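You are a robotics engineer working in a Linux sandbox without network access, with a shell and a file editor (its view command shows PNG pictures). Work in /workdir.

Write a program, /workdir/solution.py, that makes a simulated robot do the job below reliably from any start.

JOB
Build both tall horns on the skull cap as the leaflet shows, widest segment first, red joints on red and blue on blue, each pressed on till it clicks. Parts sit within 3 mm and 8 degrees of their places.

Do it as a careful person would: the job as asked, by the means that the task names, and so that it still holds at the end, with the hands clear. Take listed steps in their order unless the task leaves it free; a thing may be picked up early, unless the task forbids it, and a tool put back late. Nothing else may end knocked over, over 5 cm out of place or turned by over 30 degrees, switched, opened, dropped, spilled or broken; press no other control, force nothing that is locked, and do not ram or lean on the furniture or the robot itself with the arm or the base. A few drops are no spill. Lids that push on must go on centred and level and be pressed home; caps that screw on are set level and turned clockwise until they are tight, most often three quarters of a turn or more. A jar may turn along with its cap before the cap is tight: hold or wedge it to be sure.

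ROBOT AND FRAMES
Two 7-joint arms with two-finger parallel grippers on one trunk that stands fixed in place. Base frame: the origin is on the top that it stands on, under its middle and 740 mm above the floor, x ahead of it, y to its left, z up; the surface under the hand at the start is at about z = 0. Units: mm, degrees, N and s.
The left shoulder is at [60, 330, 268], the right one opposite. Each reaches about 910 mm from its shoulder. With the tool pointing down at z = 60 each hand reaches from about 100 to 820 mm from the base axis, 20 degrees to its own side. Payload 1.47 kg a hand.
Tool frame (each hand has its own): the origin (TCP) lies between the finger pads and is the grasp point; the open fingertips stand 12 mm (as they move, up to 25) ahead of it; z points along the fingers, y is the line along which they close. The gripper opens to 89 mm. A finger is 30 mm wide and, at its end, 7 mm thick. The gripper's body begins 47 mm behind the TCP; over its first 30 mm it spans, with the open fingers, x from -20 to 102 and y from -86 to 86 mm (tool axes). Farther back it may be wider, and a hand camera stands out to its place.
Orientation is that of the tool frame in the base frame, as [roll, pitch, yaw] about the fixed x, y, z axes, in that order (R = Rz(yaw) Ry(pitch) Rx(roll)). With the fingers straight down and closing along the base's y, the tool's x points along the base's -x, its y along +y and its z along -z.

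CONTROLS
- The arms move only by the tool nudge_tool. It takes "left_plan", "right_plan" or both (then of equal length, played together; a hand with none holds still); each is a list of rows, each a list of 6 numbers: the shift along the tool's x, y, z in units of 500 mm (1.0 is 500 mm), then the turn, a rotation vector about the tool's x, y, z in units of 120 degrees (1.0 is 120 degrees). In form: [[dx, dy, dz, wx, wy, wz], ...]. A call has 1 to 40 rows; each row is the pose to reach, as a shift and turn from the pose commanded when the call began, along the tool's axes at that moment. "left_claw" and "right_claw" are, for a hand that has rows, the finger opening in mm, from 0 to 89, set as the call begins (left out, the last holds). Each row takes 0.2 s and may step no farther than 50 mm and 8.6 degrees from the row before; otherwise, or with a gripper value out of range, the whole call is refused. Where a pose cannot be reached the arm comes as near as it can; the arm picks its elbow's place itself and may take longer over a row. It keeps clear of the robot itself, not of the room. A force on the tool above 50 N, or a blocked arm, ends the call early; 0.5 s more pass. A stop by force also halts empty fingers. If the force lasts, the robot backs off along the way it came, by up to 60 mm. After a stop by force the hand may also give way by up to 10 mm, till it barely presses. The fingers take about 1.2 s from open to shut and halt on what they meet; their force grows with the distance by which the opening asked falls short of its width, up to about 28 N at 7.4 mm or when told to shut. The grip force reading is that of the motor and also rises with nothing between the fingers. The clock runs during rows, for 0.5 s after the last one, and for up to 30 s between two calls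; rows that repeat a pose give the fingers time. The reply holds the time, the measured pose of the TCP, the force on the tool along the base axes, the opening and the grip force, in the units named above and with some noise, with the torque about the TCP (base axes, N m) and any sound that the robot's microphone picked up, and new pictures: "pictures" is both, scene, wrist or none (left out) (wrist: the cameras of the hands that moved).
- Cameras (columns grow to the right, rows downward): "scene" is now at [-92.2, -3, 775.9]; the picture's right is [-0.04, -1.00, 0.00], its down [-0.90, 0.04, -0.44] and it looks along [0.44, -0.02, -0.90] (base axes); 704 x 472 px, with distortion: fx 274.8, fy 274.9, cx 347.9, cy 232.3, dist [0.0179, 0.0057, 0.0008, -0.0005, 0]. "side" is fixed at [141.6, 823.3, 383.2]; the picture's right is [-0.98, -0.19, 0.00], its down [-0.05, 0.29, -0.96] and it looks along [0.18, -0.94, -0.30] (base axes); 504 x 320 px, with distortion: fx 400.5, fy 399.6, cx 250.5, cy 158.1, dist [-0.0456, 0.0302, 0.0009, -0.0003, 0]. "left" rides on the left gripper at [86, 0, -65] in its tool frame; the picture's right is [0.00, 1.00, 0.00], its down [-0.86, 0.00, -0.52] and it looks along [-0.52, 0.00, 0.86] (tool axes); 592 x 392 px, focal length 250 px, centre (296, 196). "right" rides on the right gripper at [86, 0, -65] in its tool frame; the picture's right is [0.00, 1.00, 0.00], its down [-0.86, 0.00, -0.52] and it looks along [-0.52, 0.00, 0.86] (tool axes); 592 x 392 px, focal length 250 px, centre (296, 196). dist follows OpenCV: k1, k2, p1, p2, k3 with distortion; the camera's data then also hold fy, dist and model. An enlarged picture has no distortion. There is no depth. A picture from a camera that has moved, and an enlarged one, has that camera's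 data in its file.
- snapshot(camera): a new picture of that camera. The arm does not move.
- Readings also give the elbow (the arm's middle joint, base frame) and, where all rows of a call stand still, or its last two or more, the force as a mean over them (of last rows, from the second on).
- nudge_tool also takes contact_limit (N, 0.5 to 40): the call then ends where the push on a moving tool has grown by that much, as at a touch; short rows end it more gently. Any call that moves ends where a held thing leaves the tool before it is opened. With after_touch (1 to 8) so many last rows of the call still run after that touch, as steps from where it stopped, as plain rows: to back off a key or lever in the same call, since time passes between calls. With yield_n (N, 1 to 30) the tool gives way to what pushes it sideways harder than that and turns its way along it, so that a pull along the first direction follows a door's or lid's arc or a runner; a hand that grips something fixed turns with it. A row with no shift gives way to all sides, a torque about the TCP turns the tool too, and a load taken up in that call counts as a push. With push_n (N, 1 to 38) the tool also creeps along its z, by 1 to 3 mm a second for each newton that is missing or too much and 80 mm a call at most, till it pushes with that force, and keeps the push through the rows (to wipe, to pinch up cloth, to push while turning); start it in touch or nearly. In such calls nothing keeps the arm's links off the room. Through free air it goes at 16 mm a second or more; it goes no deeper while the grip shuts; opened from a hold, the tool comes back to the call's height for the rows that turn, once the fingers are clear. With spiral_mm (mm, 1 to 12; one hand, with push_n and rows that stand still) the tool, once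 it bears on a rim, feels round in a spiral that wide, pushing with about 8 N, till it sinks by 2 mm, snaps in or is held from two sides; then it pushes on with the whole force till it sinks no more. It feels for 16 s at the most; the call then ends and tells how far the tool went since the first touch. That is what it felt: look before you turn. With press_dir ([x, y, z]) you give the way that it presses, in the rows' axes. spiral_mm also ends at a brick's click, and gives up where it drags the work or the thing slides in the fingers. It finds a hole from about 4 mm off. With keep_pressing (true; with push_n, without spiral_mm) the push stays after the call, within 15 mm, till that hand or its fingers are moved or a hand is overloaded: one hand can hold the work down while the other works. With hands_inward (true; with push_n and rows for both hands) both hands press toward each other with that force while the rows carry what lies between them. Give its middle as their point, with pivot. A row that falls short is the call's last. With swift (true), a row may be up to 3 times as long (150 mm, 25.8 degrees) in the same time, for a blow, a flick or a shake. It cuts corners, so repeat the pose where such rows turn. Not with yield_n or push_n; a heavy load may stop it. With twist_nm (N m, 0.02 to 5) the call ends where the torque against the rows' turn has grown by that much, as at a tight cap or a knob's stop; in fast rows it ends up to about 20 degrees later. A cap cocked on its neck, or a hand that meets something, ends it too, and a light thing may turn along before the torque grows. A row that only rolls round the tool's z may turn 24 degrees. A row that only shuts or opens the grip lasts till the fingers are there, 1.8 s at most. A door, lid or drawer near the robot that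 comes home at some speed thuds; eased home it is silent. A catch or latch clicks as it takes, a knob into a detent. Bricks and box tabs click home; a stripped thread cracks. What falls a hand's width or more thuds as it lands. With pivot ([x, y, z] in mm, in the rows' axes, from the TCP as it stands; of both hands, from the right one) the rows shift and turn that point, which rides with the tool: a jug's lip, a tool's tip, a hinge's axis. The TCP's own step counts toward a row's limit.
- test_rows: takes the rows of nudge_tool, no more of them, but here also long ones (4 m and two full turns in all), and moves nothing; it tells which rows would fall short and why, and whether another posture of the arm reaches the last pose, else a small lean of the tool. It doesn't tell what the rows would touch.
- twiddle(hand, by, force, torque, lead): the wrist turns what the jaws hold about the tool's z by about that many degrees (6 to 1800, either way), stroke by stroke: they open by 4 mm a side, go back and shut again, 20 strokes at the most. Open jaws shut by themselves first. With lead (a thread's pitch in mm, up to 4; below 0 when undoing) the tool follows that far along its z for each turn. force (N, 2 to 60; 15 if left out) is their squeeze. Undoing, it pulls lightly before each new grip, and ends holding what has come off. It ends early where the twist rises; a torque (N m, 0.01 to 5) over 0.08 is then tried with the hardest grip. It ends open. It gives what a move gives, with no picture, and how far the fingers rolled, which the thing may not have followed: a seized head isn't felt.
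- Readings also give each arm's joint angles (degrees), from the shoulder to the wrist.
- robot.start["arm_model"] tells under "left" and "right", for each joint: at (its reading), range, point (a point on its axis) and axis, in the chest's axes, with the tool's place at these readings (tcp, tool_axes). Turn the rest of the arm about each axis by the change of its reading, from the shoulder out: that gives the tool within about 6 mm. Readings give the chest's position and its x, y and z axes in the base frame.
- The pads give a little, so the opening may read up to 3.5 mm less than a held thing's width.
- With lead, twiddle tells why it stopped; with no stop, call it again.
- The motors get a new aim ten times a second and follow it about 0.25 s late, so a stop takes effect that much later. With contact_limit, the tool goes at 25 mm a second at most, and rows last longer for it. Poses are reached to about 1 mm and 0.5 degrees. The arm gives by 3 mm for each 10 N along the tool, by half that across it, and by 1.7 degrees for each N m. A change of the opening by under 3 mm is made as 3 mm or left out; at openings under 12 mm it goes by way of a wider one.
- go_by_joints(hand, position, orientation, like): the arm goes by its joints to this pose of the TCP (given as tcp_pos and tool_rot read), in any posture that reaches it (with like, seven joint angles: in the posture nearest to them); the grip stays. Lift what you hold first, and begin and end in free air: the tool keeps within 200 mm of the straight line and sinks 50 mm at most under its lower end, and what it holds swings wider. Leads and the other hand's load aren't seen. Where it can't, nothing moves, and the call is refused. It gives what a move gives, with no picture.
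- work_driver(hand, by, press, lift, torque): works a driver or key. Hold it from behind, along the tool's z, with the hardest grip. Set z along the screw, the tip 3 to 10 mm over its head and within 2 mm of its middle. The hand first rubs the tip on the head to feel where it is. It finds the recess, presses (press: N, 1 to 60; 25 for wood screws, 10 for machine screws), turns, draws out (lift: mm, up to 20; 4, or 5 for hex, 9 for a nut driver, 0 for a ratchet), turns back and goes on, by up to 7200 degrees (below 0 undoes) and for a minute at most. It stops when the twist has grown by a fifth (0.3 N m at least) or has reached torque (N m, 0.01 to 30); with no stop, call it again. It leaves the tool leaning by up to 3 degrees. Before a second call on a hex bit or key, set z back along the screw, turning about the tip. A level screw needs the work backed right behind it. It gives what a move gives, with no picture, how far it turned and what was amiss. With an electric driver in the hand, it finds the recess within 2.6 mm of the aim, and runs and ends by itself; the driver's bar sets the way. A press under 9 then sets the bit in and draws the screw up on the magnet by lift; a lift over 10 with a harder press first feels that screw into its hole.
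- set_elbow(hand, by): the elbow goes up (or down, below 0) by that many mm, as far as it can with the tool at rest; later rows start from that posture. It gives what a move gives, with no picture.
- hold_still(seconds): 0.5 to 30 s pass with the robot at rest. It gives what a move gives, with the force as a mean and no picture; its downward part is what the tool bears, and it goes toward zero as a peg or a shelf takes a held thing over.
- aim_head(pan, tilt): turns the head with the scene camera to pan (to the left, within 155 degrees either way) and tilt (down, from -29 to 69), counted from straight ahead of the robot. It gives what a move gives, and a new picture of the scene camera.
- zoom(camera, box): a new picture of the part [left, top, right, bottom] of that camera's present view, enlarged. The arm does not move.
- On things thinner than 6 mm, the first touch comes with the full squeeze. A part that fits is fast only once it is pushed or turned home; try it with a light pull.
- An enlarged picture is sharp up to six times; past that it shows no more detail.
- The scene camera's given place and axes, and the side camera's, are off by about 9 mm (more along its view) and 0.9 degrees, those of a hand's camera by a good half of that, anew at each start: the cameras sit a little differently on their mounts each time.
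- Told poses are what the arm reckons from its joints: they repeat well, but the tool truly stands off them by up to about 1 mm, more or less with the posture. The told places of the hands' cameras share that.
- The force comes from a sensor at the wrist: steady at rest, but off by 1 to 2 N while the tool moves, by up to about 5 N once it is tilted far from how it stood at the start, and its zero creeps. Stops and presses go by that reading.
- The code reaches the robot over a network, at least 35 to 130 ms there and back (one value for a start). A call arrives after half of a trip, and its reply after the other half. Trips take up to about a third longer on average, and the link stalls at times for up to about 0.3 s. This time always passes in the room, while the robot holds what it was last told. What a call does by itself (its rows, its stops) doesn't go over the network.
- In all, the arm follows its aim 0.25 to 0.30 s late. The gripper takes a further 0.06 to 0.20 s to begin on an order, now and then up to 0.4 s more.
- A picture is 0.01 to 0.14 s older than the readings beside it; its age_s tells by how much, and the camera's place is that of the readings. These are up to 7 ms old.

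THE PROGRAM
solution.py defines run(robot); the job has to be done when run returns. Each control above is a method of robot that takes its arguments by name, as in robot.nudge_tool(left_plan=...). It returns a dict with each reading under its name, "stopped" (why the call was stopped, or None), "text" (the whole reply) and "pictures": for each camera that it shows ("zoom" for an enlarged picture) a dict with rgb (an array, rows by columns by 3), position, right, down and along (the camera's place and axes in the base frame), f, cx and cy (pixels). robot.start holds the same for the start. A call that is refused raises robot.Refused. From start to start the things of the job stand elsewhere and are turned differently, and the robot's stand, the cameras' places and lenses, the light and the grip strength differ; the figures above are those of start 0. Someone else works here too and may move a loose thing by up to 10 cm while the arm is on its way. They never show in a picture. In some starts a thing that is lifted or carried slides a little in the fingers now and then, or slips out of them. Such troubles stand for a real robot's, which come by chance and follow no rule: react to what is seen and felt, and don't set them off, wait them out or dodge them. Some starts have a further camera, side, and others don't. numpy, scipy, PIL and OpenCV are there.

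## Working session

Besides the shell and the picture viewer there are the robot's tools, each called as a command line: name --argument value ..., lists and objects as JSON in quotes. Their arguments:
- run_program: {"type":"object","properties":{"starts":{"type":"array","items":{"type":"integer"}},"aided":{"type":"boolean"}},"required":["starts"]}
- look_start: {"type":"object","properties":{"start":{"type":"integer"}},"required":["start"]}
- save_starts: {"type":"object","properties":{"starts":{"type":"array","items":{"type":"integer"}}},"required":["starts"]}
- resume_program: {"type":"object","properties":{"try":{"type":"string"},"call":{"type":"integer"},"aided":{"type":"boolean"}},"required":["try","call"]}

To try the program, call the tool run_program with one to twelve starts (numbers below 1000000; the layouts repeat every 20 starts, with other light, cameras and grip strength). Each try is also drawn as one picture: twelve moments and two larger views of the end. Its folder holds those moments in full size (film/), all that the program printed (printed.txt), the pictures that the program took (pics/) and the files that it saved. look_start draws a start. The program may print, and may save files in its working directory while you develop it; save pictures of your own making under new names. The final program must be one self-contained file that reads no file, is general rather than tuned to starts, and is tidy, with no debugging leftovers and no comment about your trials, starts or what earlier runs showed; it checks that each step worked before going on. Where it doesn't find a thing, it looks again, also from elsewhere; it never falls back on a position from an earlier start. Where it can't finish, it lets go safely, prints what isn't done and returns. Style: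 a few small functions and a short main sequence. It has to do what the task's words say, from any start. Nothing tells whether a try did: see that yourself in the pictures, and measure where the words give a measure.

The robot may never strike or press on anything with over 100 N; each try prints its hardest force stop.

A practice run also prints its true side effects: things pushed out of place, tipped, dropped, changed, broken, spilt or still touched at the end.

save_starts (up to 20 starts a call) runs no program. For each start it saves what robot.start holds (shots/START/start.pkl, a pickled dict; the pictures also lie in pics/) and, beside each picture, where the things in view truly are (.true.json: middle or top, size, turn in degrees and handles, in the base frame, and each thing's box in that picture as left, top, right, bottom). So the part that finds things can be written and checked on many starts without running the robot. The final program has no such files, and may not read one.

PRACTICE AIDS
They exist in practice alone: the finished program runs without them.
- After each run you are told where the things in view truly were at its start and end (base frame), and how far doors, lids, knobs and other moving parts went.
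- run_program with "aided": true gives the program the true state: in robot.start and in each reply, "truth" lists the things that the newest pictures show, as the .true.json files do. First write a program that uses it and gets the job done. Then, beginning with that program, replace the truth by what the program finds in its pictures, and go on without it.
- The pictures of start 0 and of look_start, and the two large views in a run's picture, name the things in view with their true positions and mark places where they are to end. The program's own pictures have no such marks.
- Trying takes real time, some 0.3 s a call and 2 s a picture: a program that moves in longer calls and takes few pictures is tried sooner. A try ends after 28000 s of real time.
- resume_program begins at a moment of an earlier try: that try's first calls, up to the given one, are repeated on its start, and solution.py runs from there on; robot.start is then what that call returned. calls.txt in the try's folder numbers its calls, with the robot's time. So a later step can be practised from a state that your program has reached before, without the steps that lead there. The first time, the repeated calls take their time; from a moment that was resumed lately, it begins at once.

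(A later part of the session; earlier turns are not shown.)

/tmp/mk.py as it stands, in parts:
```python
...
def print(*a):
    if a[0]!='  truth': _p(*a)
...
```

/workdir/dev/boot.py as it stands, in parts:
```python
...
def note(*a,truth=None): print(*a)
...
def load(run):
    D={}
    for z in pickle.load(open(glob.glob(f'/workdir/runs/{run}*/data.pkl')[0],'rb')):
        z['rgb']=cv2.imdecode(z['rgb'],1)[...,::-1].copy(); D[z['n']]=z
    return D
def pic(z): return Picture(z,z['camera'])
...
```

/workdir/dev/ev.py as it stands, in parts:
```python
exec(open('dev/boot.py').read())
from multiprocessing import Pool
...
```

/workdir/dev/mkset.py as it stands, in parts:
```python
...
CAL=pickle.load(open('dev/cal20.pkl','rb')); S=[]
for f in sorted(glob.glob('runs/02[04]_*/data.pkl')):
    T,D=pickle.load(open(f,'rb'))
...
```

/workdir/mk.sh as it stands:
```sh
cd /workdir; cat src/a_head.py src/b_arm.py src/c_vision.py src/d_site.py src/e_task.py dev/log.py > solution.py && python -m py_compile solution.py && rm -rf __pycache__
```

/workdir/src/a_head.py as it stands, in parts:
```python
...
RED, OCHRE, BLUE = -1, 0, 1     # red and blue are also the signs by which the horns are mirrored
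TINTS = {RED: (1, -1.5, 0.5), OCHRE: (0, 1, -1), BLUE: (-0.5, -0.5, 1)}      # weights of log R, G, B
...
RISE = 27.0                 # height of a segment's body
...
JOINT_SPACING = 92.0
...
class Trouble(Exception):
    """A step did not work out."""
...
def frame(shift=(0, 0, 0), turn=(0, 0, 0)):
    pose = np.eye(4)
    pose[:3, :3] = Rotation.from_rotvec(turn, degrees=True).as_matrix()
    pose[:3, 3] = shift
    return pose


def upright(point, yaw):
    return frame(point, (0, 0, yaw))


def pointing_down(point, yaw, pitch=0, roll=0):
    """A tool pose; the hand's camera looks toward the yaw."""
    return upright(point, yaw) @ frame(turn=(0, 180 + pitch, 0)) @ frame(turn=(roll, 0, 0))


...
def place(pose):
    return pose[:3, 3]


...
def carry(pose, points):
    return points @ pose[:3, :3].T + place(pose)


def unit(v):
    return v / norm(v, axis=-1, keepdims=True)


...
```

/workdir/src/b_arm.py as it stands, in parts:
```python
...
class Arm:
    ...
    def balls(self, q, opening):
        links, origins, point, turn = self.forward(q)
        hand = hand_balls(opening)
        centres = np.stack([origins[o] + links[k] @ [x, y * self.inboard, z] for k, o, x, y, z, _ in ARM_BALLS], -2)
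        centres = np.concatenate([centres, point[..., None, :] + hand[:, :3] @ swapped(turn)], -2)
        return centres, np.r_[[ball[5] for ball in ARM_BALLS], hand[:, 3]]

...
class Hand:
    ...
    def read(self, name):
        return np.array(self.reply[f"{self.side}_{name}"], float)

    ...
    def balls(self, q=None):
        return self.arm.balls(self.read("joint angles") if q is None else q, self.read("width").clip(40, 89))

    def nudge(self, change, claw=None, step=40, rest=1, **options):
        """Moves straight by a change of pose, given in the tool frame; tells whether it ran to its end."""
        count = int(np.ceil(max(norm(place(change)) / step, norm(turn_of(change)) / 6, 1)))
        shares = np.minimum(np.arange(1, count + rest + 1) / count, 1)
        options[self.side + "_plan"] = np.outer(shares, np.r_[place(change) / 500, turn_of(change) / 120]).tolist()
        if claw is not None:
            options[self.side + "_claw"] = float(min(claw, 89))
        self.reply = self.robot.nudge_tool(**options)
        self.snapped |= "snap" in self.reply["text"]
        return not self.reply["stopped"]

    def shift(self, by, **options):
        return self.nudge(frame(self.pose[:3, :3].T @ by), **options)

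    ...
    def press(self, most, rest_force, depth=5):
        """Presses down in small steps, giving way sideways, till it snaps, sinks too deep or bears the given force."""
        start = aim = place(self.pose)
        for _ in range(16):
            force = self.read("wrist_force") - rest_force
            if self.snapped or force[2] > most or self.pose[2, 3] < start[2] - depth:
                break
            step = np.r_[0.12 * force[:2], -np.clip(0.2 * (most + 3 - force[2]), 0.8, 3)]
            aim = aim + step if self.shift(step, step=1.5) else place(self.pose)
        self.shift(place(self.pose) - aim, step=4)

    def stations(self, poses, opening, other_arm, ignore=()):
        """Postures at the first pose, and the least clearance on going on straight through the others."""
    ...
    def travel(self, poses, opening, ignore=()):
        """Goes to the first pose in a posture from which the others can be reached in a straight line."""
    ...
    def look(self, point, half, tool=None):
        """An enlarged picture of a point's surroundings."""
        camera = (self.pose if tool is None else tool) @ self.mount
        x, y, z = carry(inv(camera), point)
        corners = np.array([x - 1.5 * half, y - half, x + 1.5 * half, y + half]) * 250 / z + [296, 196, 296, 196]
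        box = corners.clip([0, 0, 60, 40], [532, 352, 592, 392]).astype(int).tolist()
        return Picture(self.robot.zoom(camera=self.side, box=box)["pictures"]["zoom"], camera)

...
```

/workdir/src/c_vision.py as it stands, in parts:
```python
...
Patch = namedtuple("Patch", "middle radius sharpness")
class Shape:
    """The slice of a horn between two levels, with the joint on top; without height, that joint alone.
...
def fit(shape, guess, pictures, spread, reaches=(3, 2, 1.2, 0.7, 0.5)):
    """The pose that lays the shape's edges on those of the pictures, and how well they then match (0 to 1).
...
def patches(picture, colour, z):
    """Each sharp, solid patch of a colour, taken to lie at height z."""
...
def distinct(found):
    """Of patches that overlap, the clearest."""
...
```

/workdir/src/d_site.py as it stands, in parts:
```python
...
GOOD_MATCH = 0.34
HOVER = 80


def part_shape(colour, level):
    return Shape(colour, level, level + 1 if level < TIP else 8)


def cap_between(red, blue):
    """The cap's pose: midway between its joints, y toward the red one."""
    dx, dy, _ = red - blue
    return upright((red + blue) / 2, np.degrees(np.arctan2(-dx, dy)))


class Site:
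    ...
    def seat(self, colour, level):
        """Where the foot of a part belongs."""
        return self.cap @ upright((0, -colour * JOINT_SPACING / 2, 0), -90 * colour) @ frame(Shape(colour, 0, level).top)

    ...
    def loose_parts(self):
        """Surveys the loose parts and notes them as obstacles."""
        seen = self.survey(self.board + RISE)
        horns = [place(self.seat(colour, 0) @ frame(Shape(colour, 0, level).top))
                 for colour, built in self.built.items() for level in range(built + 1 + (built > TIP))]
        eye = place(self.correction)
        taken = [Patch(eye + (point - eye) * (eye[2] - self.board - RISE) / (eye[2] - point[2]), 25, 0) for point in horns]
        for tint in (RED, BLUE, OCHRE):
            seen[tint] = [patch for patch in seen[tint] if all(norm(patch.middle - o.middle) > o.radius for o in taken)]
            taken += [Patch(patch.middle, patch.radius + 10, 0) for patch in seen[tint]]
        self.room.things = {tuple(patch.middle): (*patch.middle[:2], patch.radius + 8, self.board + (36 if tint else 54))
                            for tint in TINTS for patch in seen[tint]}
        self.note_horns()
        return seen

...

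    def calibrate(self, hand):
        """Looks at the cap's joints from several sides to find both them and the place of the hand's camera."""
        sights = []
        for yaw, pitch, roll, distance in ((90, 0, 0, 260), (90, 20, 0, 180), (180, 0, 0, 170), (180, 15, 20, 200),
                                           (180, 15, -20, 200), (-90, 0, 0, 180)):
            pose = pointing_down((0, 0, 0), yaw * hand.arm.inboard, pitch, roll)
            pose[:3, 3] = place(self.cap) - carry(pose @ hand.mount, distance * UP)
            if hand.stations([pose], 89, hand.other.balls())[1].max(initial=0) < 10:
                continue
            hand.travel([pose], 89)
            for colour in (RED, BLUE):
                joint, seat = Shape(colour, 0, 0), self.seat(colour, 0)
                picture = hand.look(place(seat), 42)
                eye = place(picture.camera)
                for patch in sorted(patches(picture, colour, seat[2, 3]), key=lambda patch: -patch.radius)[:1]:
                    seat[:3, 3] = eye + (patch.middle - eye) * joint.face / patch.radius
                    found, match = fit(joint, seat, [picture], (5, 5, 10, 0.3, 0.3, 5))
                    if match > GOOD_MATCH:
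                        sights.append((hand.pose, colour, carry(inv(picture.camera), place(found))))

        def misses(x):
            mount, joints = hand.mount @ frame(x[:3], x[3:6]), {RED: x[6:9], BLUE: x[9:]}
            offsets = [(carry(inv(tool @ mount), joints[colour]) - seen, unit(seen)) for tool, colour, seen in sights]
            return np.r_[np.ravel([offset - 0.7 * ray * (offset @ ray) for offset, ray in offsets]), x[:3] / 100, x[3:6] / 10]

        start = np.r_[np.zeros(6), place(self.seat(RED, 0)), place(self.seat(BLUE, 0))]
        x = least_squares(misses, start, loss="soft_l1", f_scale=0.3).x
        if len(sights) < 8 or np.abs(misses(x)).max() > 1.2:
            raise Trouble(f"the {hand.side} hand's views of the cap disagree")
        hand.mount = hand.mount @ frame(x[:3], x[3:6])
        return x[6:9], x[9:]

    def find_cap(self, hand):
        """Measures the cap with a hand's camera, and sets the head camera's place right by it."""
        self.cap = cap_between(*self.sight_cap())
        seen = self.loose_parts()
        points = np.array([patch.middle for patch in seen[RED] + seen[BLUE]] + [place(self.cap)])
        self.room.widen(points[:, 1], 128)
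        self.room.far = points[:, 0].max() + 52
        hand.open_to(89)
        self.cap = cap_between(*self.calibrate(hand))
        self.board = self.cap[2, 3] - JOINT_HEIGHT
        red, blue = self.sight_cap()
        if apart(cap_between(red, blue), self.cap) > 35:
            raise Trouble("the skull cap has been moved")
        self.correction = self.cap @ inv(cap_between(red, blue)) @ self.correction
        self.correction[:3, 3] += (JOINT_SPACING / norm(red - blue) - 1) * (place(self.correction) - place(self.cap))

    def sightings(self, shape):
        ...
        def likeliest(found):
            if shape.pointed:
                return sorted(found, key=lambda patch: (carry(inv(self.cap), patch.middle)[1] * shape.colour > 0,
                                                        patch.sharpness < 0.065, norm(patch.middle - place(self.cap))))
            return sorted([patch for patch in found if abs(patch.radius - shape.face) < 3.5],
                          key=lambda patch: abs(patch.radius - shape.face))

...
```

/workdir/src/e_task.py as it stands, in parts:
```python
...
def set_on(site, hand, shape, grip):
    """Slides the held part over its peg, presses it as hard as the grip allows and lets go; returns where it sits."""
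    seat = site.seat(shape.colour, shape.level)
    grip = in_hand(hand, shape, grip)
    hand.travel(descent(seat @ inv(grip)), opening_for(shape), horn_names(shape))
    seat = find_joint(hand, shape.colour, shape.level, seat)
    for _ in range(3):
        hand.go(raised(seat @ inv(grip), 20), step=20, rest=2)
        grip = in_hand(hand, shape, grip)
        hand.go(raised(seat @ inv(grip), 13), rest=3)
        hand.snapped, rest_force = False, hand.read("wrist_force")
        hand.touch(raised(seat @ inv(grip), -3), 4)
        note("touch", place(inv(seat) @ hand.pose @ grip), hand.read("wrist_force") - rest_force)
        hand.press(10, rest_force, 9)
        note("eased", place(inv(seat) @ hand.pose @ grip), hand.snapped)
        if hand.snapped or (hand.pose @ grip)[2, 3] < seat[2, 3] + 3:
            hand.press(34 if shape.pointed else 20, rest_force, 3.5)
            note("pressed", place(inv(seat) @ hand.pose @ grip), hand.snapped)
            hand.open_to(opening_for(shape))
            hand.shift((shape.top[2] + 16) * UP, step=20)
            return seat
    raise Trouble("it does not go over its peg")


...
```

```bash
cd /workdir && cat > /tmp/a2.py <<'E'
exec(open('dev/boot.py').read())
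for f in sorted(glob.glob('runs/02[04]_*/data.pkl')):
    T,D=pickle.load(open(f,'rb'))
    tiles=[z for z in D if z['what'][0]=='tile']
    seen={t:distinct([p for tile in tiles for p in patches(pic(tile),t,36.4)]) for t in TINTS}
    faces=seen[RED]+seen[BLUE]
    tips=[np.array(t['centre'][:2]) for t in T if 'tip' in t['name']]
    out=[]
    for p in seen[OCHRE]:
        o=min(faces,key=lambda o:norm(o.middle-p.middle)); d=norm(o.middle-p.middle)
        tip=min(norm(t-p.middle[:2]) for t in tips)<25
        out.append(f"{'TIP' if tip else ''}(s{p.sharpness:.3f} r{p.radius:.0f} d{d:.0f}/{o.radius:.0f}{'' if d<60 or tip else p.middle[:2].round()})")
    print(f[5:17],' '.join(out))
E
python /tmp/a2.py
```

```text
020_start1/d (s0.262 r16 d197/15[301. 500.]) TIP(s0.117 r16 d83/18) TIP(s0.103 r16 d87/16) (s0.090 r15 d21/10) (s0.119 r9 d123/15[294. 418.]) (s0.056 r15 d26/13) (s0.062 r14 d22/10) (s0.077 r8 d189/10[467.  -4.]) (s0.054 r11 d157/10[462.  35.]) (s0.020 r13 d192/21[205. 456.]) (s0.016 r9 d129/20[ 471. -137.]) (s0.009 r10 d89/21[257. 362.])
020_start14/ (s0.255 r16 d206/16[326. 535.]) TIP(s0.110 r17 d87/19) TIP(s0.098 r16 d92/16) (s0.079 r16 d22/10) (s0.079 r14 d23/10) (s0.113 r10 d128/16[321. 449.]) (s0.060 r16 d28/13)
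020_start2/d (s0.316 r16 d204/16[294. 526.]) TIP(s0.104 r17 d86/19) TIP(s0.107 r16 d90/16) (s0.103 r16 d21/10) (s0.135 r10 d127/16[289. 440.]) (s0.064 r16 d27/13) (s0.070 r14 d23/10) (s0.028 r10 d18/10) (s0.022 r12 d169/21[477. -54.]) (s0.024 r10 d30/16) (s0.022 r9 d26/13) (s0.015 r8 d26/19)
020_start3/d (s0.258 r16 d199/16[312. 504.]) TIP(s0.112 r16 d85/19) TIP(s0.105 r16 d91/16) (s0.096 r15 d22/10) (s0.122 r9 d125/16[307. 420.]) (s0.070 r14 d23/10) (s0.080 r10 d130/10[483.  83.]) (s0.046 r16 d28/13) (s0.049 r10 d151/10[481.  43.]) (s0.021 r16 d188/21[213. 451.]) (s0.023 r8 d25/13) (s0.011 r10 d144/21[491. -96.]) (s0.011 r9 d19/10)
020_start7/d (s0.285 r15 d193/15[349. 395.]) (s0.091 r28 d308/21[227. 467.]) TIP(s0.122 r16 d84/19) TIP(s0.107 r17 d89/15) (s0.104 r14 d20/10) (s0.124 r9 d121/15[344. 314.]) (s0.065 r15 d24/13) (s0.050 r17 d29/15) (s0.048 r15 d24/10) (s0.045 r12 d260/21[207. 408.]) (s0.052 r10 d0/10) (s0.013 r15 d103/15[337. 287.]) (s0.009 r11 d217/21[246. 377.]) (s0.010 r8 d105/21[270. 267.]) (s0.010 r8 d17/10)
020_start8/d (s0.324 r16 d202/16[356. 474.]) TIP(s0.100 r17 d91/16) TIP(s0.092 r17 d86/19) (s0.091 r15 d22/10) (s0.129 r9 d126/16[350. 389.]) (s0.068 r15 d25/10) (s0.053 r17 d29/13) (s0.031 r14 d267/21[207. 483.]) (s0.036 r11 d30/16) (s0.026 r13 d222/21[248. 451.]) (s0.039 r8 d132/14[188. 334.]) (s0.011 r8 d25/19)
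024_start25/ (s0.294 r16 d204/16[321. 527.]) TIP(s0.110 r17 d86/19) (s0.104 r17 d27/13) TIP(s0.103 r16 d90/16) (s0.093 r15 d22/10) (s0.093 r14 d23/10) (s0.101 r10 d127/16[315. 441.]) (s0.041 r13 d193/21[221. 474.]) (s0.021 r14 d277/16[498. 580.]) (s0.022 r10 d212/21[511.  -4.]) (s0.015 r11 d77/26[206.   9.]) (s0.010 r13 d67/10[ 169. -215.]) (s0.014 r9 d19/10) (s0.013 r9 d106/21[237. 387.]) (s0.009 r14 d39/19) (s0.008 r12 d80/16[ 236. -148.]) (s0.010 r8 d4/25) (s0.008 r8 d129/16[ 177. -139.])
024_start33/ (s0.292 r15 d195/15[289. 501.]) (s0.114 r15 d21/10) TIP(s0.097 r16 d83/18) (s0.166 r9 d122/15[285. 419.]) TIP(s0.091 r15 d88/16) (s0.062 r16 d24/13) (s0.064 r14 d22/10) (s0.038 r20 d185/20[194. 450.]) (s0.055 r12 d133/10[453.  71.]) (s0.031 r9 d26/18) (s0.018 r14 d28/15) (s0.023 r9 d125/20[ 460. -100.]) (s0.012 r14 d213/15[445. 505.]) (s0.017 r9 d62/25[295.  83.])
024_start39/ (s0.325 r16 d201/16[310. 509.]) (s0.115 r15 d22/10) (s0.102 r17 d27/13) TIP(s0.093 r15 d89/15) (s0.092 r15 d22/10) TIP(s0.077 r17 d85/18) (s0.108 r10 d125/16[304. 424.]) (s0.038 r11 d30/16) (s0.030 r9 d26/18) (s0.014 r19 d175/21[210. 440.]) (s0.012 r12 d54/25) (s0.018 r7 d25/13) (s0.009 r9 d78/25[197.  -5.])
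```

```bash
cd /workdir && awk '$1>=184 && $1<=206' runs/025_start0/log.txt | sed -e 's/nudge_tool//' -e 's/ q \[[^]]*\]//' | cut -c1-230; awk '$1>=337 && $1<=352' runs/025_start0/log.txt | sed -e 's/nudge_tool//' -e 's/ q \[[^]]*\]//' | cut -c1-230
```

```text
184  {'contact_limit': 4, 'left_plan': [-0.2, -0.5, 15.7, -0.0, 0.2, 0.2, 9]} -> 215.3 [261.7, 39.4, 111.3] [-179.8, 0.0, 65.8] F [-0.4, 0.2, 0.8] M [0.03, 0.01, 0.0] w 48.1 ["stopped in row 8 (left hand): the force on the tool ch
185  {'left_plan': [0.1, -0.1, 2.4, 0.0, 0.0, 0.0, 3]} -> 216.4 [261.9, 39.2, 111.2] [-179.7, -0.3, 65.9] F [0.7, 1.8, 4.7] M [0.05, 0.0, 0.02] w 48.1 []
186  {'left_plan': [0.3, -0.0, 1.6, 0.0, 0.0, 0.0, 3]} -> 217.6 [262.0, 39.3, 111.1] [-179.7, -0.2, 65.8] F [-2.9, 1.6, 9.3] M [0.06, 0.09, 0.03] w 48.1 []
187  {'left_plan': [0.1, -0.4, 0.8, 0.0, 0.0, 0.0, 2]} -> 218.6 [262.0, 39.3, 111.1] [-179.8, -0.3, 65.9] F [-0.6, 1.8, 8.5] M [0.04, 0.06, 0.02] w 48.1 []
188  {'left_plan': [0.2, -0.2, 0.9, 0.0, 0.0, 0.0, 2]} -> 219.6 [262.0, 39.2, 111.1] [-179.8, -0.3, 65.9] F [-1.2, 2.8, 10.8] M [0.06, 0.07, 0.02] w 48.1 []
189  {'left_plan': [-0.8, 1.0, -5.5, 0.0, 0.0, 0.0, 3]} -> 220.8 [262.0, 39.2, 111.3] [-179.6, -0.4, 65.8] F [0.0, -0.4, 0.9] M [0.06, 0.02, 0.01] w 48.1 []
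190  {'left_plan': [0.0, 0.0, 3.0, 0.0, 0.0, 0.0, 4]} -> 222.1 [262.1, 39.2, 111.1] [-179.7, -0.4, 65.8] F [-2.2, 2.8, 8.2] M [0.08, 0.04, 0.02] w 48.1 []
191  {'left_plan': [0.3, -0.4, 2.9, 0.0, 0.0, 0.0, 3]} -> 223.3 [262.0, 39.1, 111.0] [-179.7, -0.4, 65.9] F [-2.2, 5.9, 14.4] M [0.14, 0.05, 0.03] w 48.1 []
192  {'left_plan': [0.6, -0.5, 1.7, 0.0, 0.0, 0.0, 3]} -> 224.5 [262.0, 39.1, 111.0] [-179.8, -0.3, 65.9] F [-2.9, 4.8, 16.2] M [0.13, 0.06, 0.04] w 48.1 []
193  {'left_plan': [0.5, -0.6, 1.3, 0.0, 0.0, 0.0, 3]} -> 225.6 [262.1, 39.2, 111.0] [-179.8, -0.2, 65.9] F [-4.3, 4.4, 19.6] M [0.14, 0.13, 0.04] w 48.1 []
194  {'left_plan': [0.4, -0.7, 0.8, 0.0, 0.0, 0.0, 2]} -> 226.6 [262.0, 39.2, 111.0] [180.0, -0.1, 65.8] F [-2.1, 2.2, 17.9] M [0.1, 0.09, 0.02] w 48.1 []
195  {'left_plan': [0.2, -0.4, 1.0, 0.0, 0.0, 0.0, 2]} -> 227.6 [262.0, 39.2, 110.9] [180.0, -0.1, 65.8] F [-2.6, 3.2, 19.9] M [0.09, 0.1, 0.02] w 48.1 []
196  {'left_plan': [-2.0, 2.6, -10.3, 0.0, 0.0, 0.0, 4]} -> 228.9 [261.8, 39.1, 111.2] [-179.6, -0.4, 65.8] F [-0.1, -0.5, 1.1] M [0.07, 0.02, 0.0] w 48.1 []
197  {'left_plan': [0.0, 0.0, 0.0, 0.0, 0.0, 0.0, 5], 'left_claw': 61.85234456899619} -> 230.9 [262.0, 39.1, 109.9] [-179.6, -0.4, 65.8] F [0.2, -0.8, 0.2] M [0.11, 0.03, 0.0] w 61.9 []
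198  {'left_plan': [0.3, -0.3, -43.0, 0.0, 0.0, 0.0, 4]} -> 232.3 [262.0, 38.9, 153.6] [-179.6, -0.4, 65.8] F [0.0, -0.6, 0.4] M [0.08, 0.0, 0.0] w 61.9 []
199  {'left_plan': [-1.3, -0.5, -9.8, -0.0, -0.0, 0.0, 6], 'left_claw': 0.0} -> 234.0 [260.7, 38.0, 163.1] [-179.7, -0.4, 65.8] F [-0.1, -0.5, 0.1] M [0.07, -0.01, 0.0] w 0.0 []
200  {'contact_limit': 3, 'left_plan': [-0.2, 0.5, 25.7, 0.1, -0.0, -0.0, 14]} -> 236.9 [261.0, 38.1, 144.4] [-179.7, -0.4, 65.8] F [-0.2, -0.1, 0.9] M [0.07, 0.02, 0.0] w 0.0 ["stopped in row 12 (left hand): the force on the tool
201  {'left_plan': [0.0, -0.0, 3.0, 0.0, 0.0, 0.0, 4]} -> 238.3 [261.3, 37.7, 144.2] [-179.7, -0.4, 65.8] F [-1.8, 2.4, 7.7] M [0.13, 0.08, 0.01] w 0.0 []
202  {'left_plan': [0.2, -0.3, 3.0, 0.0, 0.0, 0.0, 4]} -> 239.7 [261.4, 37.8, 144.2] [-179.6, -0.1, 65.9] F [-2.1, 3.4, 12.7] M [0.12, -0.04, 0.01] w 0.0 []
203  {'left_plan': [0.3, -0.4, 3.0, 0.0, 0.0, 0.0, 4]} -> 241.0 [262.0, 37.4, 143.9] [-179.6, -0.2, 65.9] F [-3.6, 5.1, 19.1] M [0.29, 0.05, 0.04] w 0.0 []
204  {'left_plan': [0.4, -0.6, 3.0, 0.0, 0.0, 0.0, 4]} -> 242.4 [262.2, 37.3, 143.6] [-179.7, -0.2, 65.9] F [-2.5, 4.7, 22.1] M [0.31, 0.08, 0.04] w 0.0 []
205  {'left_plan': [0.4, -0.5, 3.0, 0.0, 0.0, 0.0, 4]} -> 243.8 [261.3, 38.3, 143.0] [-179.7, -0.2, 65.9] F [-7.1, 8.7, 30.0] M [0.34, 0.14, 0.01] w 0.0 ['heard: snap']
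206  {'left_plan': [-1.1, 2.1, -13.6, 0.0, 0.0, 0.0, 5]} -> 245.3 [261.3, 38.3, 143.2] [-179.4, -0.2, 65.9] F [-0.4, -0.1, 0.9] M [0.02, -0.03, 0.0] w 0.0 []
337  {'right_plan': [0.4, 0.5, -3.9, 0.0, 0.0, 0.0, 2]} -> 423.2 [265.0, -64.8, 138.4] [-180.0, 0.3, 110.4] F [-0.2, -0.2, 0.4] M [-0.03, 0.07, 0.01] w 43.6 []
338  {'right_plan': [-0.0, -0.1, 3.0, 0.0, 0.0, 0.0, 4]} -> 424.6 [265.2, -64.7, 138.3] [-179.9, 0.3, 110.4] F [-2.4, -2.9, 7.4] M [-0.09, 0.14, 0.02] w 43.6 []
339  {'right_plan': [-0.2, -0.4, 3.0, 0.0, 0.0, 0.0, 4]} -> 425.9 [265.2, -64.6, 138.2] [-179.9, 0.3, 110.4] F [-4.8, -5.8, 14.8] M [-0.16, 0.22, 0.06] w 43.6 []
340  {'right_plan': [-0.5, -0.8, 1.6, 0.0, 0.0, 0.0, 3]} -> 427.1 [265.2, -64.7, 138.2] [-180.0, 0.3, 110.4] F [-3.2, -4.1, 15.4] M [-0.18, 0.21, 0.05] w 43.6 []
341  {'right_plan': [-0.3, -0.6, 1.5, 0.0, 0.0, 0.0, 3]} -> 428.3 [265.2, -64.7, 138.1] [-180.0, 0.3, 110.5] F [-4.7, -6.1, 20.1] M [-0.21, 0.25, 0.06] w 43.6 []
342  {'right_plan': [1.1, 2.0, -8.7, 0.0, 0.0, 0.0, 4]} -> 429.7 [265.1, -64.7, 138.3] [-180.0, 0.3, 110.4] F [-0.1, -0.1, 0.4] M [-0.03, 0.07, 0.01] w 43.6 []
343  {'right_plan': [0.0, 0.0, 0.0, 0.0, 0.0, 0.0, 5], 'right_claw': 57.41793936525255} -> 431.6 [265.1, -64.7, 138.3] [-180.0, 0.3, 110.4] F [0.1, 0.1, -0.1] M [-0.02, 0.03, 0.0] w 57.2 []
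344  {'right_plan': [-0.2, -0.0, -43.0, 0.0, 0.0, 0.0, 4]} -> 433.0 [264.8, -64.5, 181.2] [-180.0, 0.3, 110.4] F [0.3, 0.2, -0.3] M [-0.05, 0.06, 0.0] w 57.2 []
345  {'right_plan': [16.0, -0.0, -0.3, -0.0, 0.0, -0.0, 6], 'right_claw': 0.0} -> 434.8 [259.3, -49.4, 181.0] [-179.9, 0.4, 110.3] F [0.3, 0.1, -0.1] M [-0.02, 0.07, -0.01] w 0.0 []
346  {'contact_limit': 3, 'right_plan': [0.1, -0.1, 25.6, -0.1, 0.1, -0.1, 14]} -> 437.7 [259.3, -49.3, 161.6] [-179.9, 0.4, 110.3] F [0.0, -0.1, 0.6] M [-0.03, 0.04, -0.01] w 0.0 ["stopped in row 12 (right hand): the force on the
347  {'right_plan': [0.0, -0.0, 3.0, 0.0, 0.0, 0.0, 4]} -> 439.1 [259.5, -49.0, 161.4] [-179.9, 0.5, 110.2] F [-2.0, -2.3, 7.0] M [-0.13, 0.06, -0.02] w 0.0 []
348  {'right_plan': [-0.1, -0.4, 3.0, 0.0, 0.0, 0.0, 4]} -> 440.4 [259.4, -48.9, 161.3] [179.9, 0.5, 110.2] F [-1.9, -3.1, 12.3] M [-0.18, 0.08, -0.03] w 0.0 []
349  {'right_plan': [-0.2, -0.4, 3.0, 0.0, 0.0, 0.0, 4]} -> 441.8 [259.7, -48.5, 161.3] [179.9, 0.6, 110.2] F [-3.8, -5.0, 18.8] M [-0.35, 0.11, -0.05] w 0.0 []
350  {'right_plan': [-0.4, -0.7, 3.0, 0.0, 0.0, 0.0, 4]} -> 443.2 [259.8, -48.3, 161.0] [179.7, 0.7, 110.2] F [-3.7, -5.2, 24.0] M [-0.45, 0.1, -0.05] w 0.0 []
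351  {'right_plan': [-0.4, -0.7, 3.0, 0.0, 0.0, 0.0, 4]} -> 444.5 [259.5, -49.0, 160.4] [179.7, 0.6, 110.2] F [-6.7, -6.8, 28.0] M [-0.43, 0.11, -0.08] w 0.0 ['heard: snap']
352  {'right_plan': [1.4, 2.5, -13.8, 0.0, 0.0, 0.0, 5]} -> 446.1 [259.6, -49.2, 160.6] [-179.9, 0.4, 110.3] F [-0.1, -0.1, 0.0] M [-0.02, 0.02, -0.01] w 0.0 []
```

```bash
cd /workdir && python - <<'E'
s=open('src/b_arm.py').read()
s=s.replace('''        for _ in range(16):
            force''','''        for _ in range(24):
            force''')
s=s.replace('''            step = np.r_[0.12 * force[:2], -np.clip(0.2 * (most + 3 - force[2]), 0.8, 3)]
            aim = aim + step if self.shift(step, step=1.5) else place(self.pose)''','''            step = np.r_[0.2 * force[:2], -np.clip(0.3 * (most + 2 - force[2]), 0.8, 3 if force[2] < 5 else 1.8)]
            aim = aim + step if self.shift(step, step=1.5, rest=2) else place(self.pose)''')
open('src/b_arm.py','w').write(s)
s=open('src/e_task.py').read()
s=s.replace("hand.press(34 if shape.pointed else 20, rest_force, 3.5)","hand.press(36, rest_force, 3)")
open('src/e_task.py','w').write(s)
s=open('src/d_site.py').read()
a=s.index("    def calibrate"); b=s.index("    def find_cap")
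s=s[:a]+'''    def calibrate(self, hand):
        """Looks at the cap's joints from several sides to find both the cap and the place of the hand's camera."""
        sights = []
        for yaw, pitch, roll, *middle in CAP_VIEWS:
            pose = pointing_down((0, 0, 0), yaw * hand.arm.inboard, pitch, roll)
            pose[:3, 3] = place(self.cap) - carry(pose @ hand.mount, np.array(middle))
            if hand.stations([pose], 89, hand.other.balls())[1].max(initial=0) < 10:
                continue
            hand.travel([pose], 89)
            for colour in (RED, BLUE):
                joint, seat = Shape(colour, 0, 0), self.seat(colour, 0)
                picture = hand.look(place(seat), 42)
                eye = place(picture.camera)
                for patch in sorted(patches(picture, colour, seat[2, 3]), key=lambda patch: -patch.radius)[:1]:
                    seat[:3, 3] = eye + (patch.middle - eye) * joint.face / patch.radius
                    found, match = fit(joint, seat, [picture], (5, 5, 10, 0.3, 0.3, 5))
                    if match > GOOD_MATCH:
                        sights.append((hand.pose, colour, carry(inv(picture.camera), place(found))))

        def solved(x):
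            return hand.mount @ frame(x[:3], x[3:6]), self.cap @ upright(x[6:9], x[9])

        def misses(x):
            mount, cap = solved(x)
            offsets = [(carry(inv(tool @ mount) @ cap, joint_place(colour)) - seen, unit(seen)) for tool, colour, seen in sights]
            return np.r_[np.ravel([offset - 0.7 * ray * (offset @ ray) for offset, ray in offsets]), x[:3] / 100, x[3:6] / 10]

        x = least_squares(misses, np.zeros(10), loss="soft_l1", f_scale=0.3).x
        note("calibrated", x, len(sights), np.abs(misses(x)).max())
        if len(sights) < 10 or np.abs(misses(x)).max() > 1.2:
            raise Trouble(f"the {hand.side} hand's views of the cap disagree")
        hand.mount, self.cap = solved(x)

'''+s[b:]
s=s.replace("        self.cap = cap_between(*self.calibrate(hand))\n","        self.calibrate(hand)\n")
s=s.replace("HOVER = 80\n",'''HOVER = 80
# The tool's yaw, pitch and roll, and where the cap then lies in its camera's frame.
CAP_VIEWS = [(90, 0, 0, 0, 0, 260), (90, 20, 0, 0, 0, 180), (180, 0, 0, 60, -30, 180), (180, 0, 0, -60, -30, 180),
             (180, 15, 20, 0, 0, 200), (180, 15, -20, 0, 0, 200), (-90, 0, 0, 0, 0, 180)]
''')
s=s.replace('''def cap_between(''','''def joint_place(colour):
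    return np.array([0, -colour * JOINT_SPACING / 2, 0])


def cap_between(''')
s=s.replace("upright((0, -colour * JOINT_SPACING / 2, 0), -90 * colour)","upright(joint_place(colour), -90 * colour)")
s=s.replace('''            seen[tint] = [patch for patch in seen[tint] if all(norm(patch.middle - o.middle) > o.radius for o in taken)]
            taken += [Patch(patch.middle, patch.radius + 10, 0) for patch in seen[tint]]
''','''            seen[tint] = [patch for patch in seen[tint] if patch.sharpness > 0.04
                          and all(norm(patch.middle - point) > (25 if tint else 35) for point in taken)]
            taken += [patch.middle for patch in seen[tint]]
''')
s=s.replace("taken = [Patch(eye + (point - eye) * (eye[2] - self.board - RISE) / (eye[2] - point[2]), 25, 0) for point in horns]","taken = [eye + (point - eye) * (eye[2] - self.board - RISE) / (eye[2] - point[2]) for point in horns]")
s=s.replace("patch.sharpness < 0.065, norm(","abs(patch.radius - 15) > 4, norm(")
open('src/d_site.py','w').write(s)
E
sh mk.sh
```

```text
(no output)
```

run_program --starts '[0]' --aided true

```text
start 0: the program ran to its end; ended at 606 s after 454 calls; force stops 0; side effects: none; picture: runs/026_start0/film.png
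truly, at the start (base frame, mm): red-jointed horn segment middle [365.0, 230.0, 27.0], turned -81.0 degrees; red-jointed horn segment middle [274.0, 281.0, 27.0], turned -62.0 degrees; red-jointed horn segment middle [194.0, 164.0, 27.0], turned -71.0 degrees; red-jointed horn segment middle [363.0, 320.0, 26.0], turned -109.0 degrees; red-jointed horn segment middle [195.0, 254.0, 26.0], turned -104.0 degrees; red-jointed horn segment middle [361.0, 144.0, 26.0], turned -64.0 degrees; red-jointed horn tip middle [283.0, 183.0, 36.0], turned -125.0 degrees; blue-jointed horn segment middle [275.0, -300.0, 27.0], turned -67.0 degrees; blue-jointed horn segment middle [361.0, -161.0, 27.0], turned -69.0 degrees; blue-jointed horn segment middle [361.0, -339.0, 27.0], turned -92.0 degrees; blue-jointed horn segment middle [278.0, -210.0, 26.0], turned -104.0 degrees; blue-jointed horn segment middle [366.0, -255.0, 26.0], turned -105.0 degrees; blue-jointed horn segment middle [194.0, -274.0, 26.0], turned -107.0 degrees; blue-jointed horn tip middle [200.0, -181.0, 36.0], turned -94.0 degrees; tall horn leaflet middle [543.0, -53.0, 133.0], turned -96.0 degrees; skull cap middle [260.0, -10.0, 37.0], turned -90.0 degrees
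truly, at the end (base frame, mm): red-jointed horn segment middle [261.0, 36.0, 73.0], turned -90.0 degrees; red-jointed horn segment middle [262.0, 40.0, 100.0], turned -89.0 degrees; red-jointed horn segment middle [264.0, 47.0, 127.0], turned -90.0 degrees; red-jointed horn segment middle [269.0, 58.0, 153.0], turned -90.0 degrees; red-jointed horn segment middle [196.0, 254.0, 26.0], turned -104.0 degrees; red-jointed horn segment middle [361.0, 144.0, 26.0], turned -64.0 degrees; red-jointed horn tip middle [283.0, 183.0, 36.0], turned -125.0 degrees; blue-jointed horn segment middle [261.0, -56.0, 73.0], turned -91.0 degrees; blue-jointed horn segment middle [262.0, -59.0, 100.0], turned -91.0 degrees; blue-jointed horn segment middle [264.0, -67.0, 127.0], turned -90.0 degrees; blue-jointed horn segment middle [269.0, -78.0, 153.0], turned -91.0 degrees; blue-jointed horn segment middle [366.0, -255.0, 26.0], turned -105.0 degrees; blue-jointed horn segment middle [194.0, -274.0, 26.0], turned -107.0 degrees; blue-jointed horn tip middle [201.0, -181.0, 36.0], turned -94.0 degrees; white pellet cup middle [185.0, 510.0, 39.0], turned -90.0 degrees; bath lid middle [296.0, 500.0, 42.0], turned -90.0 degrees
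TROUBLE it has been moved
TROUBLE the fingers do not get down to it
calls 454 clock 606.2
```

```bash
cd /workdir && grep -v -e "in hand" -e " 80 \[" -e "35.00 \[" runs/026_start0/notes.txt | cut -c1-200; tail -22 runs/026_start0/log.txt | cut -c1-330
```

```text
[38] calibrated [ 2.9  1.4  8.7 -0.1  0.3 -0.2  6.2  3.6 -0.6 -0.1] 14 0.23 
[41] cap [259.9  -9.9  55.4] 0.15 
[74] calibrated [-3.2  0.9 12.2  0.1  0.4  0.7 -0.1 -0.5  0.2 -0.6] 14 0.52 
[77] cap [259.8 -10.4  55.6] -0.41 
[77] PART 0 -1 
[83] locate [ 366.   229.9   36.6] 23.58 22.98 [ 365.6  230.2    9.2] 99.49 0.64 
[93] pick left 1 0 [ 365.1  229.4    9.1] 97.94 0.59 0.59 | true [365.0, 230.0, 27.0] yaw err -1.1 tilt 0 z [9.0, 45.0]
[99] joint [ 0.3 -0.1 -0. ] [-0.   0.1  0.1] 0.57 
[103] touch [-0.3  0.1  1.1] [-0.2  0.3  0.5] 
[107] eased [-0.3  0.   1. ] False 
[112] SNAP between [-1.7, 3.5, 17.1] [-3.3, 2.7, 19.4]
[113] pressed [-0.1  0.2 -0.1] True 
[117] after [ 0.1 -0.2  0.1] [-0.  -0.1 -0.5] 0.49 | true [260.0, 36.0, 73.0] yaw err -0.4 tilt 0 z [55.0, 91.0]
[117] PART 0 1 
[124] locate [ 273.8 -302.9   36.6] 23.25 22.96 [ 275.2 -299.8    9.1] -67.85 0.69 
[134] pick right 1 0 [ 275.3 -299.8    9.2] -66.58 0.50 0.54 | true [275.0, -300.0, 27.0] yaw err 0.4 tilt 0 z [9.0, 45.0]
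[140] joint [-0.3  0.5 -0. ] [-0.   0.1  0.1] 0.57 
[144] touch [-0.2  0.6  1.1] [-0.2  0.3  1. ] 
[147] eased [-0.2  0.7  1.1] False 
[153] SNAP between [-3.9, -3.6, 22.7] [-2.1, -4.2, 23.7]
[154] pressed [-0.2  0.4 -0.2] True 
[158] after [-0.   0.3  0.1] [ 0.  -0.1  0.7] 0.50 | true [260.0, -56.0, 73.0] yaw err 0.6 tilt 0 z [55.0, 91.0]
[158] PART 1 -1 
[165] locate [ 276.1  284.    36.6] 21.11 20.70 [ 275.5  280.4    9.2] 116.75 0.55 
[175] pick left 0 0 [ 275.6  280.6    8.7] 117.27 0.61 0.69 | true [274.0, 281.0, 27.0] yaw err -0.7 tilt 0 z [9.0, 45.0]
[181] joint [ 0.4 -0.2 -0. ] [ 0.   0.   0.2] 0.72 
[185] touch [ 0.1 -0.3  0.7] [-0.2  0.8  1.1] 
[189] eased [ 0.1 -0.3  0.7] False 
[197] SNAP between [-2.8, 0.4, 24.9] [-1.5, 1.8, 25.3]
[198] pressed [-0.3 -0.1 -1.6] True 
[202] after [-0.1 -0.1 -0.2] [ 0.   0.  -0.5] 0.57 | true [261.0, 39.0, 100.0] yaw err -1.4 tilt 0 z [82.0, 118.0]
[202] PART 1 1 
[209] locate [ 362.2 -165.7   36.6] 20.74 20.70 [ 360.2 -159.9    9.1] -68.77 0.60 
[219] pick right 1 0 [ 360.1 -159.6    9. ] -69.21 0.53 0.52 | true [361.0, -161.0, 27.0] yaw err -0.2 tilt 0 z [9.0, 45.0]
[225] joint [-0.4  0.9 -0. ] [-0.  -0.  -0.3] 0.67 
[229] touch [-0.3  0.5  0.8] [-0.2 -0.4  1.1] 
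[233] eased [-0.4  0.2  0.8] False 
[241] SNAP between [-1.0, -3.6, 25.7] [-2.3, -2.8, 28.1]
[242] pressed [-0.3  0.3 -1.1] True 
[246] after [-0.1  0.1  0.1] [ 0.  -0.1 -0. ] 0.51 | true [261.0, -59.0, 100.0] yaw err 0.6 tilt 0 z [82.0, 118.0]
[246] PART 2 -1 
[253] locate [ 196.5  170.    36.6] 18.67 18.34 [ 196.4  160.7    9.2] 109.82 0.56 
[263] pick left 0 0 [ 196.1  160.8    8.4] 109.34 0.65 0.66 | true [195.0, 164.0, 27.0] yaw err 0.3 tilt 0 z [9.0, 45.0]
[269] joint [ 0.5 -0.6 -0. ] [ 0.   0.   0.2] 0.65 
[273] touch [-0.1 -0.4  5.7] [-0.1  0.4  0.3] 
[278] eased [ 0.  -0.3  0.8] False 
[287] SNAP between [-2.5, 2.5, 28.2] [-2.5, 2.4, 28.4]
[288] pressed [-0.  -0.1 -1.3] True 
[292] after [-0.2 -0.3 -0.2] [ 0.   0.   0.7] 0.54 | true [264.0, 47.0, 127.0] yaw err -0.4 tilt 0 z [109.0, 145.0]
[292] PART 2 1 
[299] locate [ 360.7 -347.2   36.6] 18.56 18.37 [ 360.6 -334.8    9.2] -91.75 0.64 
[314] locate [ 284.4 -319.6   36.6] 18.37 18.36 [ 285.4 -308.4    9.3] -102.01 0.53 
[324] pick right 0 0 [ 285.6 -308.     9. ] -101.53 0.63 0.67 | true [285.0, -312.0, 27.0] yaw err -0.5 tilt 0 z [9.0, 45.0]
[330] joint [-0.7  0.9 -0. ] [ 0.   0.  -0.2] 0.72 
[334] touch [ 0.3 -0.3  0.7] [-0.1 -0.5  0.6] 
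[338] eased [ 0.3  0.6  0.6] False 
[346] SNAP between [-1.2, -2.6, 24.4] [-1.6, -3.3, 27.1]
[347] pressed [ 0.1  0.3 -1. ] True 
[351] after [ 0.1 -0.1 -0.2] [-0.   0.   1.8] 0.59 | true [264.0, -67.0, 127.0] yaw err -0.4 tilt 0 z [109.0, 145.0]
[351] PART 3 -1 
[358] locate [ 370.7  322.7   36.6] 16.03 15.92 [ 360.9  315.7    9. ] 69.71 0.62 
[368] pick left 1 0 [ 361.1  315.     9.5] 70.76 0.55 0.63 | true [363.0, 320.0, 26.0] yaw err -0.2 tilt 0 z [9.0, 44.0]
[374] joint [ 0.3 -0.7 -0. ] [ 0.  -0.  -0.1] 0.61 
[378] touch [ 0.2  0.   1.1] [-0.3  0.4  1.1] 
[383] eased [ 0.4 -0.4  1.1] False 
[391] SNAP between [-2.4, 1.5, 22.8] [-3.6, 2.6, 25.6]
[392] pressed [ 0.2 -0.5 -0.4] True 
[396] after [-0.   0.6  0.1] [ 0.   0.1 -2. ] 0.50 | true [269.0, 58.0, 153.0] yaw err -0.4 tilt 0 z [136.0, 171.0]
[396] PART 3 1 
[403] locate [ 278.5 -219.5   36.6] 15.82 15.90 [ 278.9 -205.1    9.4] -103.23 0.50 
[413] pick right 1 0 [ 278.6 -205.3    9.3] -102.60 0.55 0.58 | true [279.0, -210.0, 26.0] yaw err 1.4 tilt 0 z [9.0, 44.0]
[419] joint [-0.5  1.5 -0. ] [-0.  -0.   0.1] 0.61 
[423] touch [ 0.4  0.3  1.2] [-0.4 -0.1  0.6] 
[427] eased [ 0.5  0.3  1.2] False 
[435] SNAP between [-2.5, -3.3, 24.8] [-3.5, -3.8, 27.1]
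[436] pressed [ 0.5  0.3 -0.3] True 
[440] after [-0.7  0.9  0.1] [-0.   0.  -4.9] 0.52 | true [269.0, -78.0, 153.0] yaw err 0.6 tilt 0 z [136.0, 171.0]
[440] PART 4 -1 
[448] locate [ 203.6  260.2   36.6] 13.33 13.13 [ 192.6  250.7    9.2] 76.51 0.49 
437 nudge_tool {'right_plan': [0.0, 0.0, 0.0, 0.0, 0.0, 0.0, 5], 'right_claw': 52.754920573415035} -> 582.1 [268.4, -75.5, 163.8] [179.7, 0.1, -67.9] F [0.3, 0.3, -0.7] M [-0.06, 0.05, -0.02] w 53.3 q [17, -27, 33, 150, 18, 55, 104] []
438 nudge_tool {'right_plan': [-0.1, 0.2, -43.0, 0.0, 0.0, 0.0, 4]} -> 583.5 [268.2, -75.5, 206.8] [179.9, 0.2, -68.0] F [0.2, 0.1, -0.7] M [-0.03, 0.05, -0.03] w 53.3 q [17, -31, 30, 145, 17, 63, 104] []
439 nudge_tool {'right_plan': [-0.3, -0.1, -47.2, -0.0, 0.1, 0.3, 5], 'right_claw': 89.0} -> 585.0 [268.3, -75.6, 254.2] [-180.0, 0.2, -68.5] F [0.3, 0.3, -0.6] M [-0.05, 0.04, -0.02] w 88.7 q [16, -33, 28, 139, 16, 72, 104] []
440 zoom {'camera': 'right', 'box': [202, 110, 378, 228]}
   # after [-0.7  0.9  0.1] [-0.   0.  -4.9] 0.52 | true [269.0, -78.0, 153.0] yaw err 0.6 tilt 0 z [136.0, 171.0]
   # PART 4 -1 
441 go_by_joints {'hand': 'right', 'position': [358.8, -330.0, 437.0], 'like': [0.0, -30.0, 0.0, 110.0, 0.0, 100.0, -90.0], 'orientation': [180.0, 0.0, 90.0]} -> 589.7 [358.8, -329.9, 436.8] [179.8, 0.0, 90.1] F [0.3, 0.1, -0.4] M [-0.03, 0.06, -0.01] w 88.7 q [0, -30, 0, 110, 0, 100, -90] []
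442 zoom {'camera': 'scene', 'box': [163, 168, 365, 295]}
443 zoom {'camera': 'scene', 'box': [328, 168, 531, 295]}
444 nudge_tool {'left_plan': [0.0, 0.0, 0.0, 0.0, 0.0, 0.0, 5], 'left_claw': 89.0} -> 591.7 [358.8, 330.0, 437.3] [-179.9, 0.0, -89.9] F [-0.5, -0.8, 0.2] M [0.12, -0.08, -0.01] w 88.7 q [1, -30, -1, 110, 0, 100, -89] []
445 go_by_joints {'hand': 'left', 'position': [535.5, 274.0, 431.2], 'like': [-7.5, -34.2, 15.2, 141.2, -95.7, 19.5, -94.1], 'orientation': [117.8, 63.6, 132.2]} -> 595.5 [535.3, 273.9, 430.8] [117.6, 63.6, 131.7] F [-0.2, -0.8, 0.0] M [-0.03, 0.02, 0.06] w 88.7 q [-7, -34, 15, 141, -96, 20, -94] []
446 go_by_joints {'hand': 'left', 'position': [203.6, 260.2, 116.6], 'like': [-6.4, -23.6, 23.8, 158.3, -166.6, -44.3, -84.0], 'orientation': [180.0, -0.0, 90.0]} -> 597.7 [203.2, 260.3, 116.8] [179.8, 0.1, 90.1] F [-0.4, -0.7, -0.2] M [0.1, -0.06, -0.01] w 88.7 q [-6, -24, 23, 158, -166, -44, -84] []
447 nudge_tool {'left_plan': [-0.1, 0.4, 0.2, 0.2, 0.1, 0.1, 4]} -> 599.0 [204.2, 260.1, 116.3] [-179.7, 0.1, 90.1] F [-0.1, -0.9, 0.2] M [0.13, -0.02, -0.01] w 88.7 q [-6, -23, 24, 158, -167, -44, -84] []
448 zoom {'camera': 'left', 'box': [190, 120, 407, 264]}
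   # locate [ 203.6  260.2   36.6] 13.33 13.13 [ 192.6  250.7    9.2] 76.51 0.49 
449 nudge_tool {'left_plan': [0.0, 0.0, 0.0, 0.0, 0.0, 0.0, 5], 'left_claw': 89.0} -> 601.4 [204.3, 260.1, 116.4] [-179.7, 0.1, 90.1] F [-0.4, -0.8, -0.1] M [0.12, -0.06, -0.01] w 88.7 q [-6, -23, 24, 158, -167, -44, -84] []
450 go_by_joints {'hand': 'left', 'position': [194.8, 253.4, 116.7], 'like': [8.6, -23.0, 15.6, 158.7, -171.5, -43.9, -114.0], 'orientation': [-179.9, -0.1, 49.1]} -> 602.8 [194.5, 253.9, 116.7] [179.9, -0.2, 48.7] F [0.0, -0.7, 0.2] M [0.11, 0.0, -0.01] w 88.7 q [8, -23, 16, 159, -171, -44, -115] []
451 nudge_tool {'left_plan': [-0.2, 0.6, -0.0, 0.2, -0.1, -0.4, 4]} -> 604.1 [194.9, 252.6, 116.7] [-179.7, 0.1, 49.4] F [0.0, -0.5, 0.2] M [0.08, 0.0, -0.01] w 88.7 q [7, -23, 16, 158, -171, -44, -114] []
452 nudge_tool {'left_plan': [0.6, -0.6, -0.0, -0.2, 0.2, 0.3, 3]} -> 605.3 [194.7, 253.4, 116.6] [179.9, -0.2, 49.4] F [-0.1, -0.5, 0.1] M [0.07, -0.02, -0.01] w 88.7 q [8, -23, 16, 159, -171, -44, -115] []
453 zoom {'camera': 'left', 'box': [208, 117, 388, 237]}
   # pick left 1 80 [ 192.8  250.3    9.3] 76.79 0.58 0.59 | true [196.0, 254.0, 26.0] yaw err 0.8 tilt 0 z [9.0, 44.0]
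454 nudge_tool {'left_plan': [-0.2, 0.4, 44.8, 0.2, -0.1, 0.0, 4]} -> 606.2 [194.6, 253.2, 98.2] [-180.0, -0.2, 49.4] F [-0.1, -0.5, 0.4] M [0.08, -0.02, -0.01] w 88.7 q [7, -20, 17, 160, -171, -40, -114] ["left hand out of reach, approached as far as the arm can: row 1 (row 1: the arm would meet the robot's body; short by 4.0 m
```

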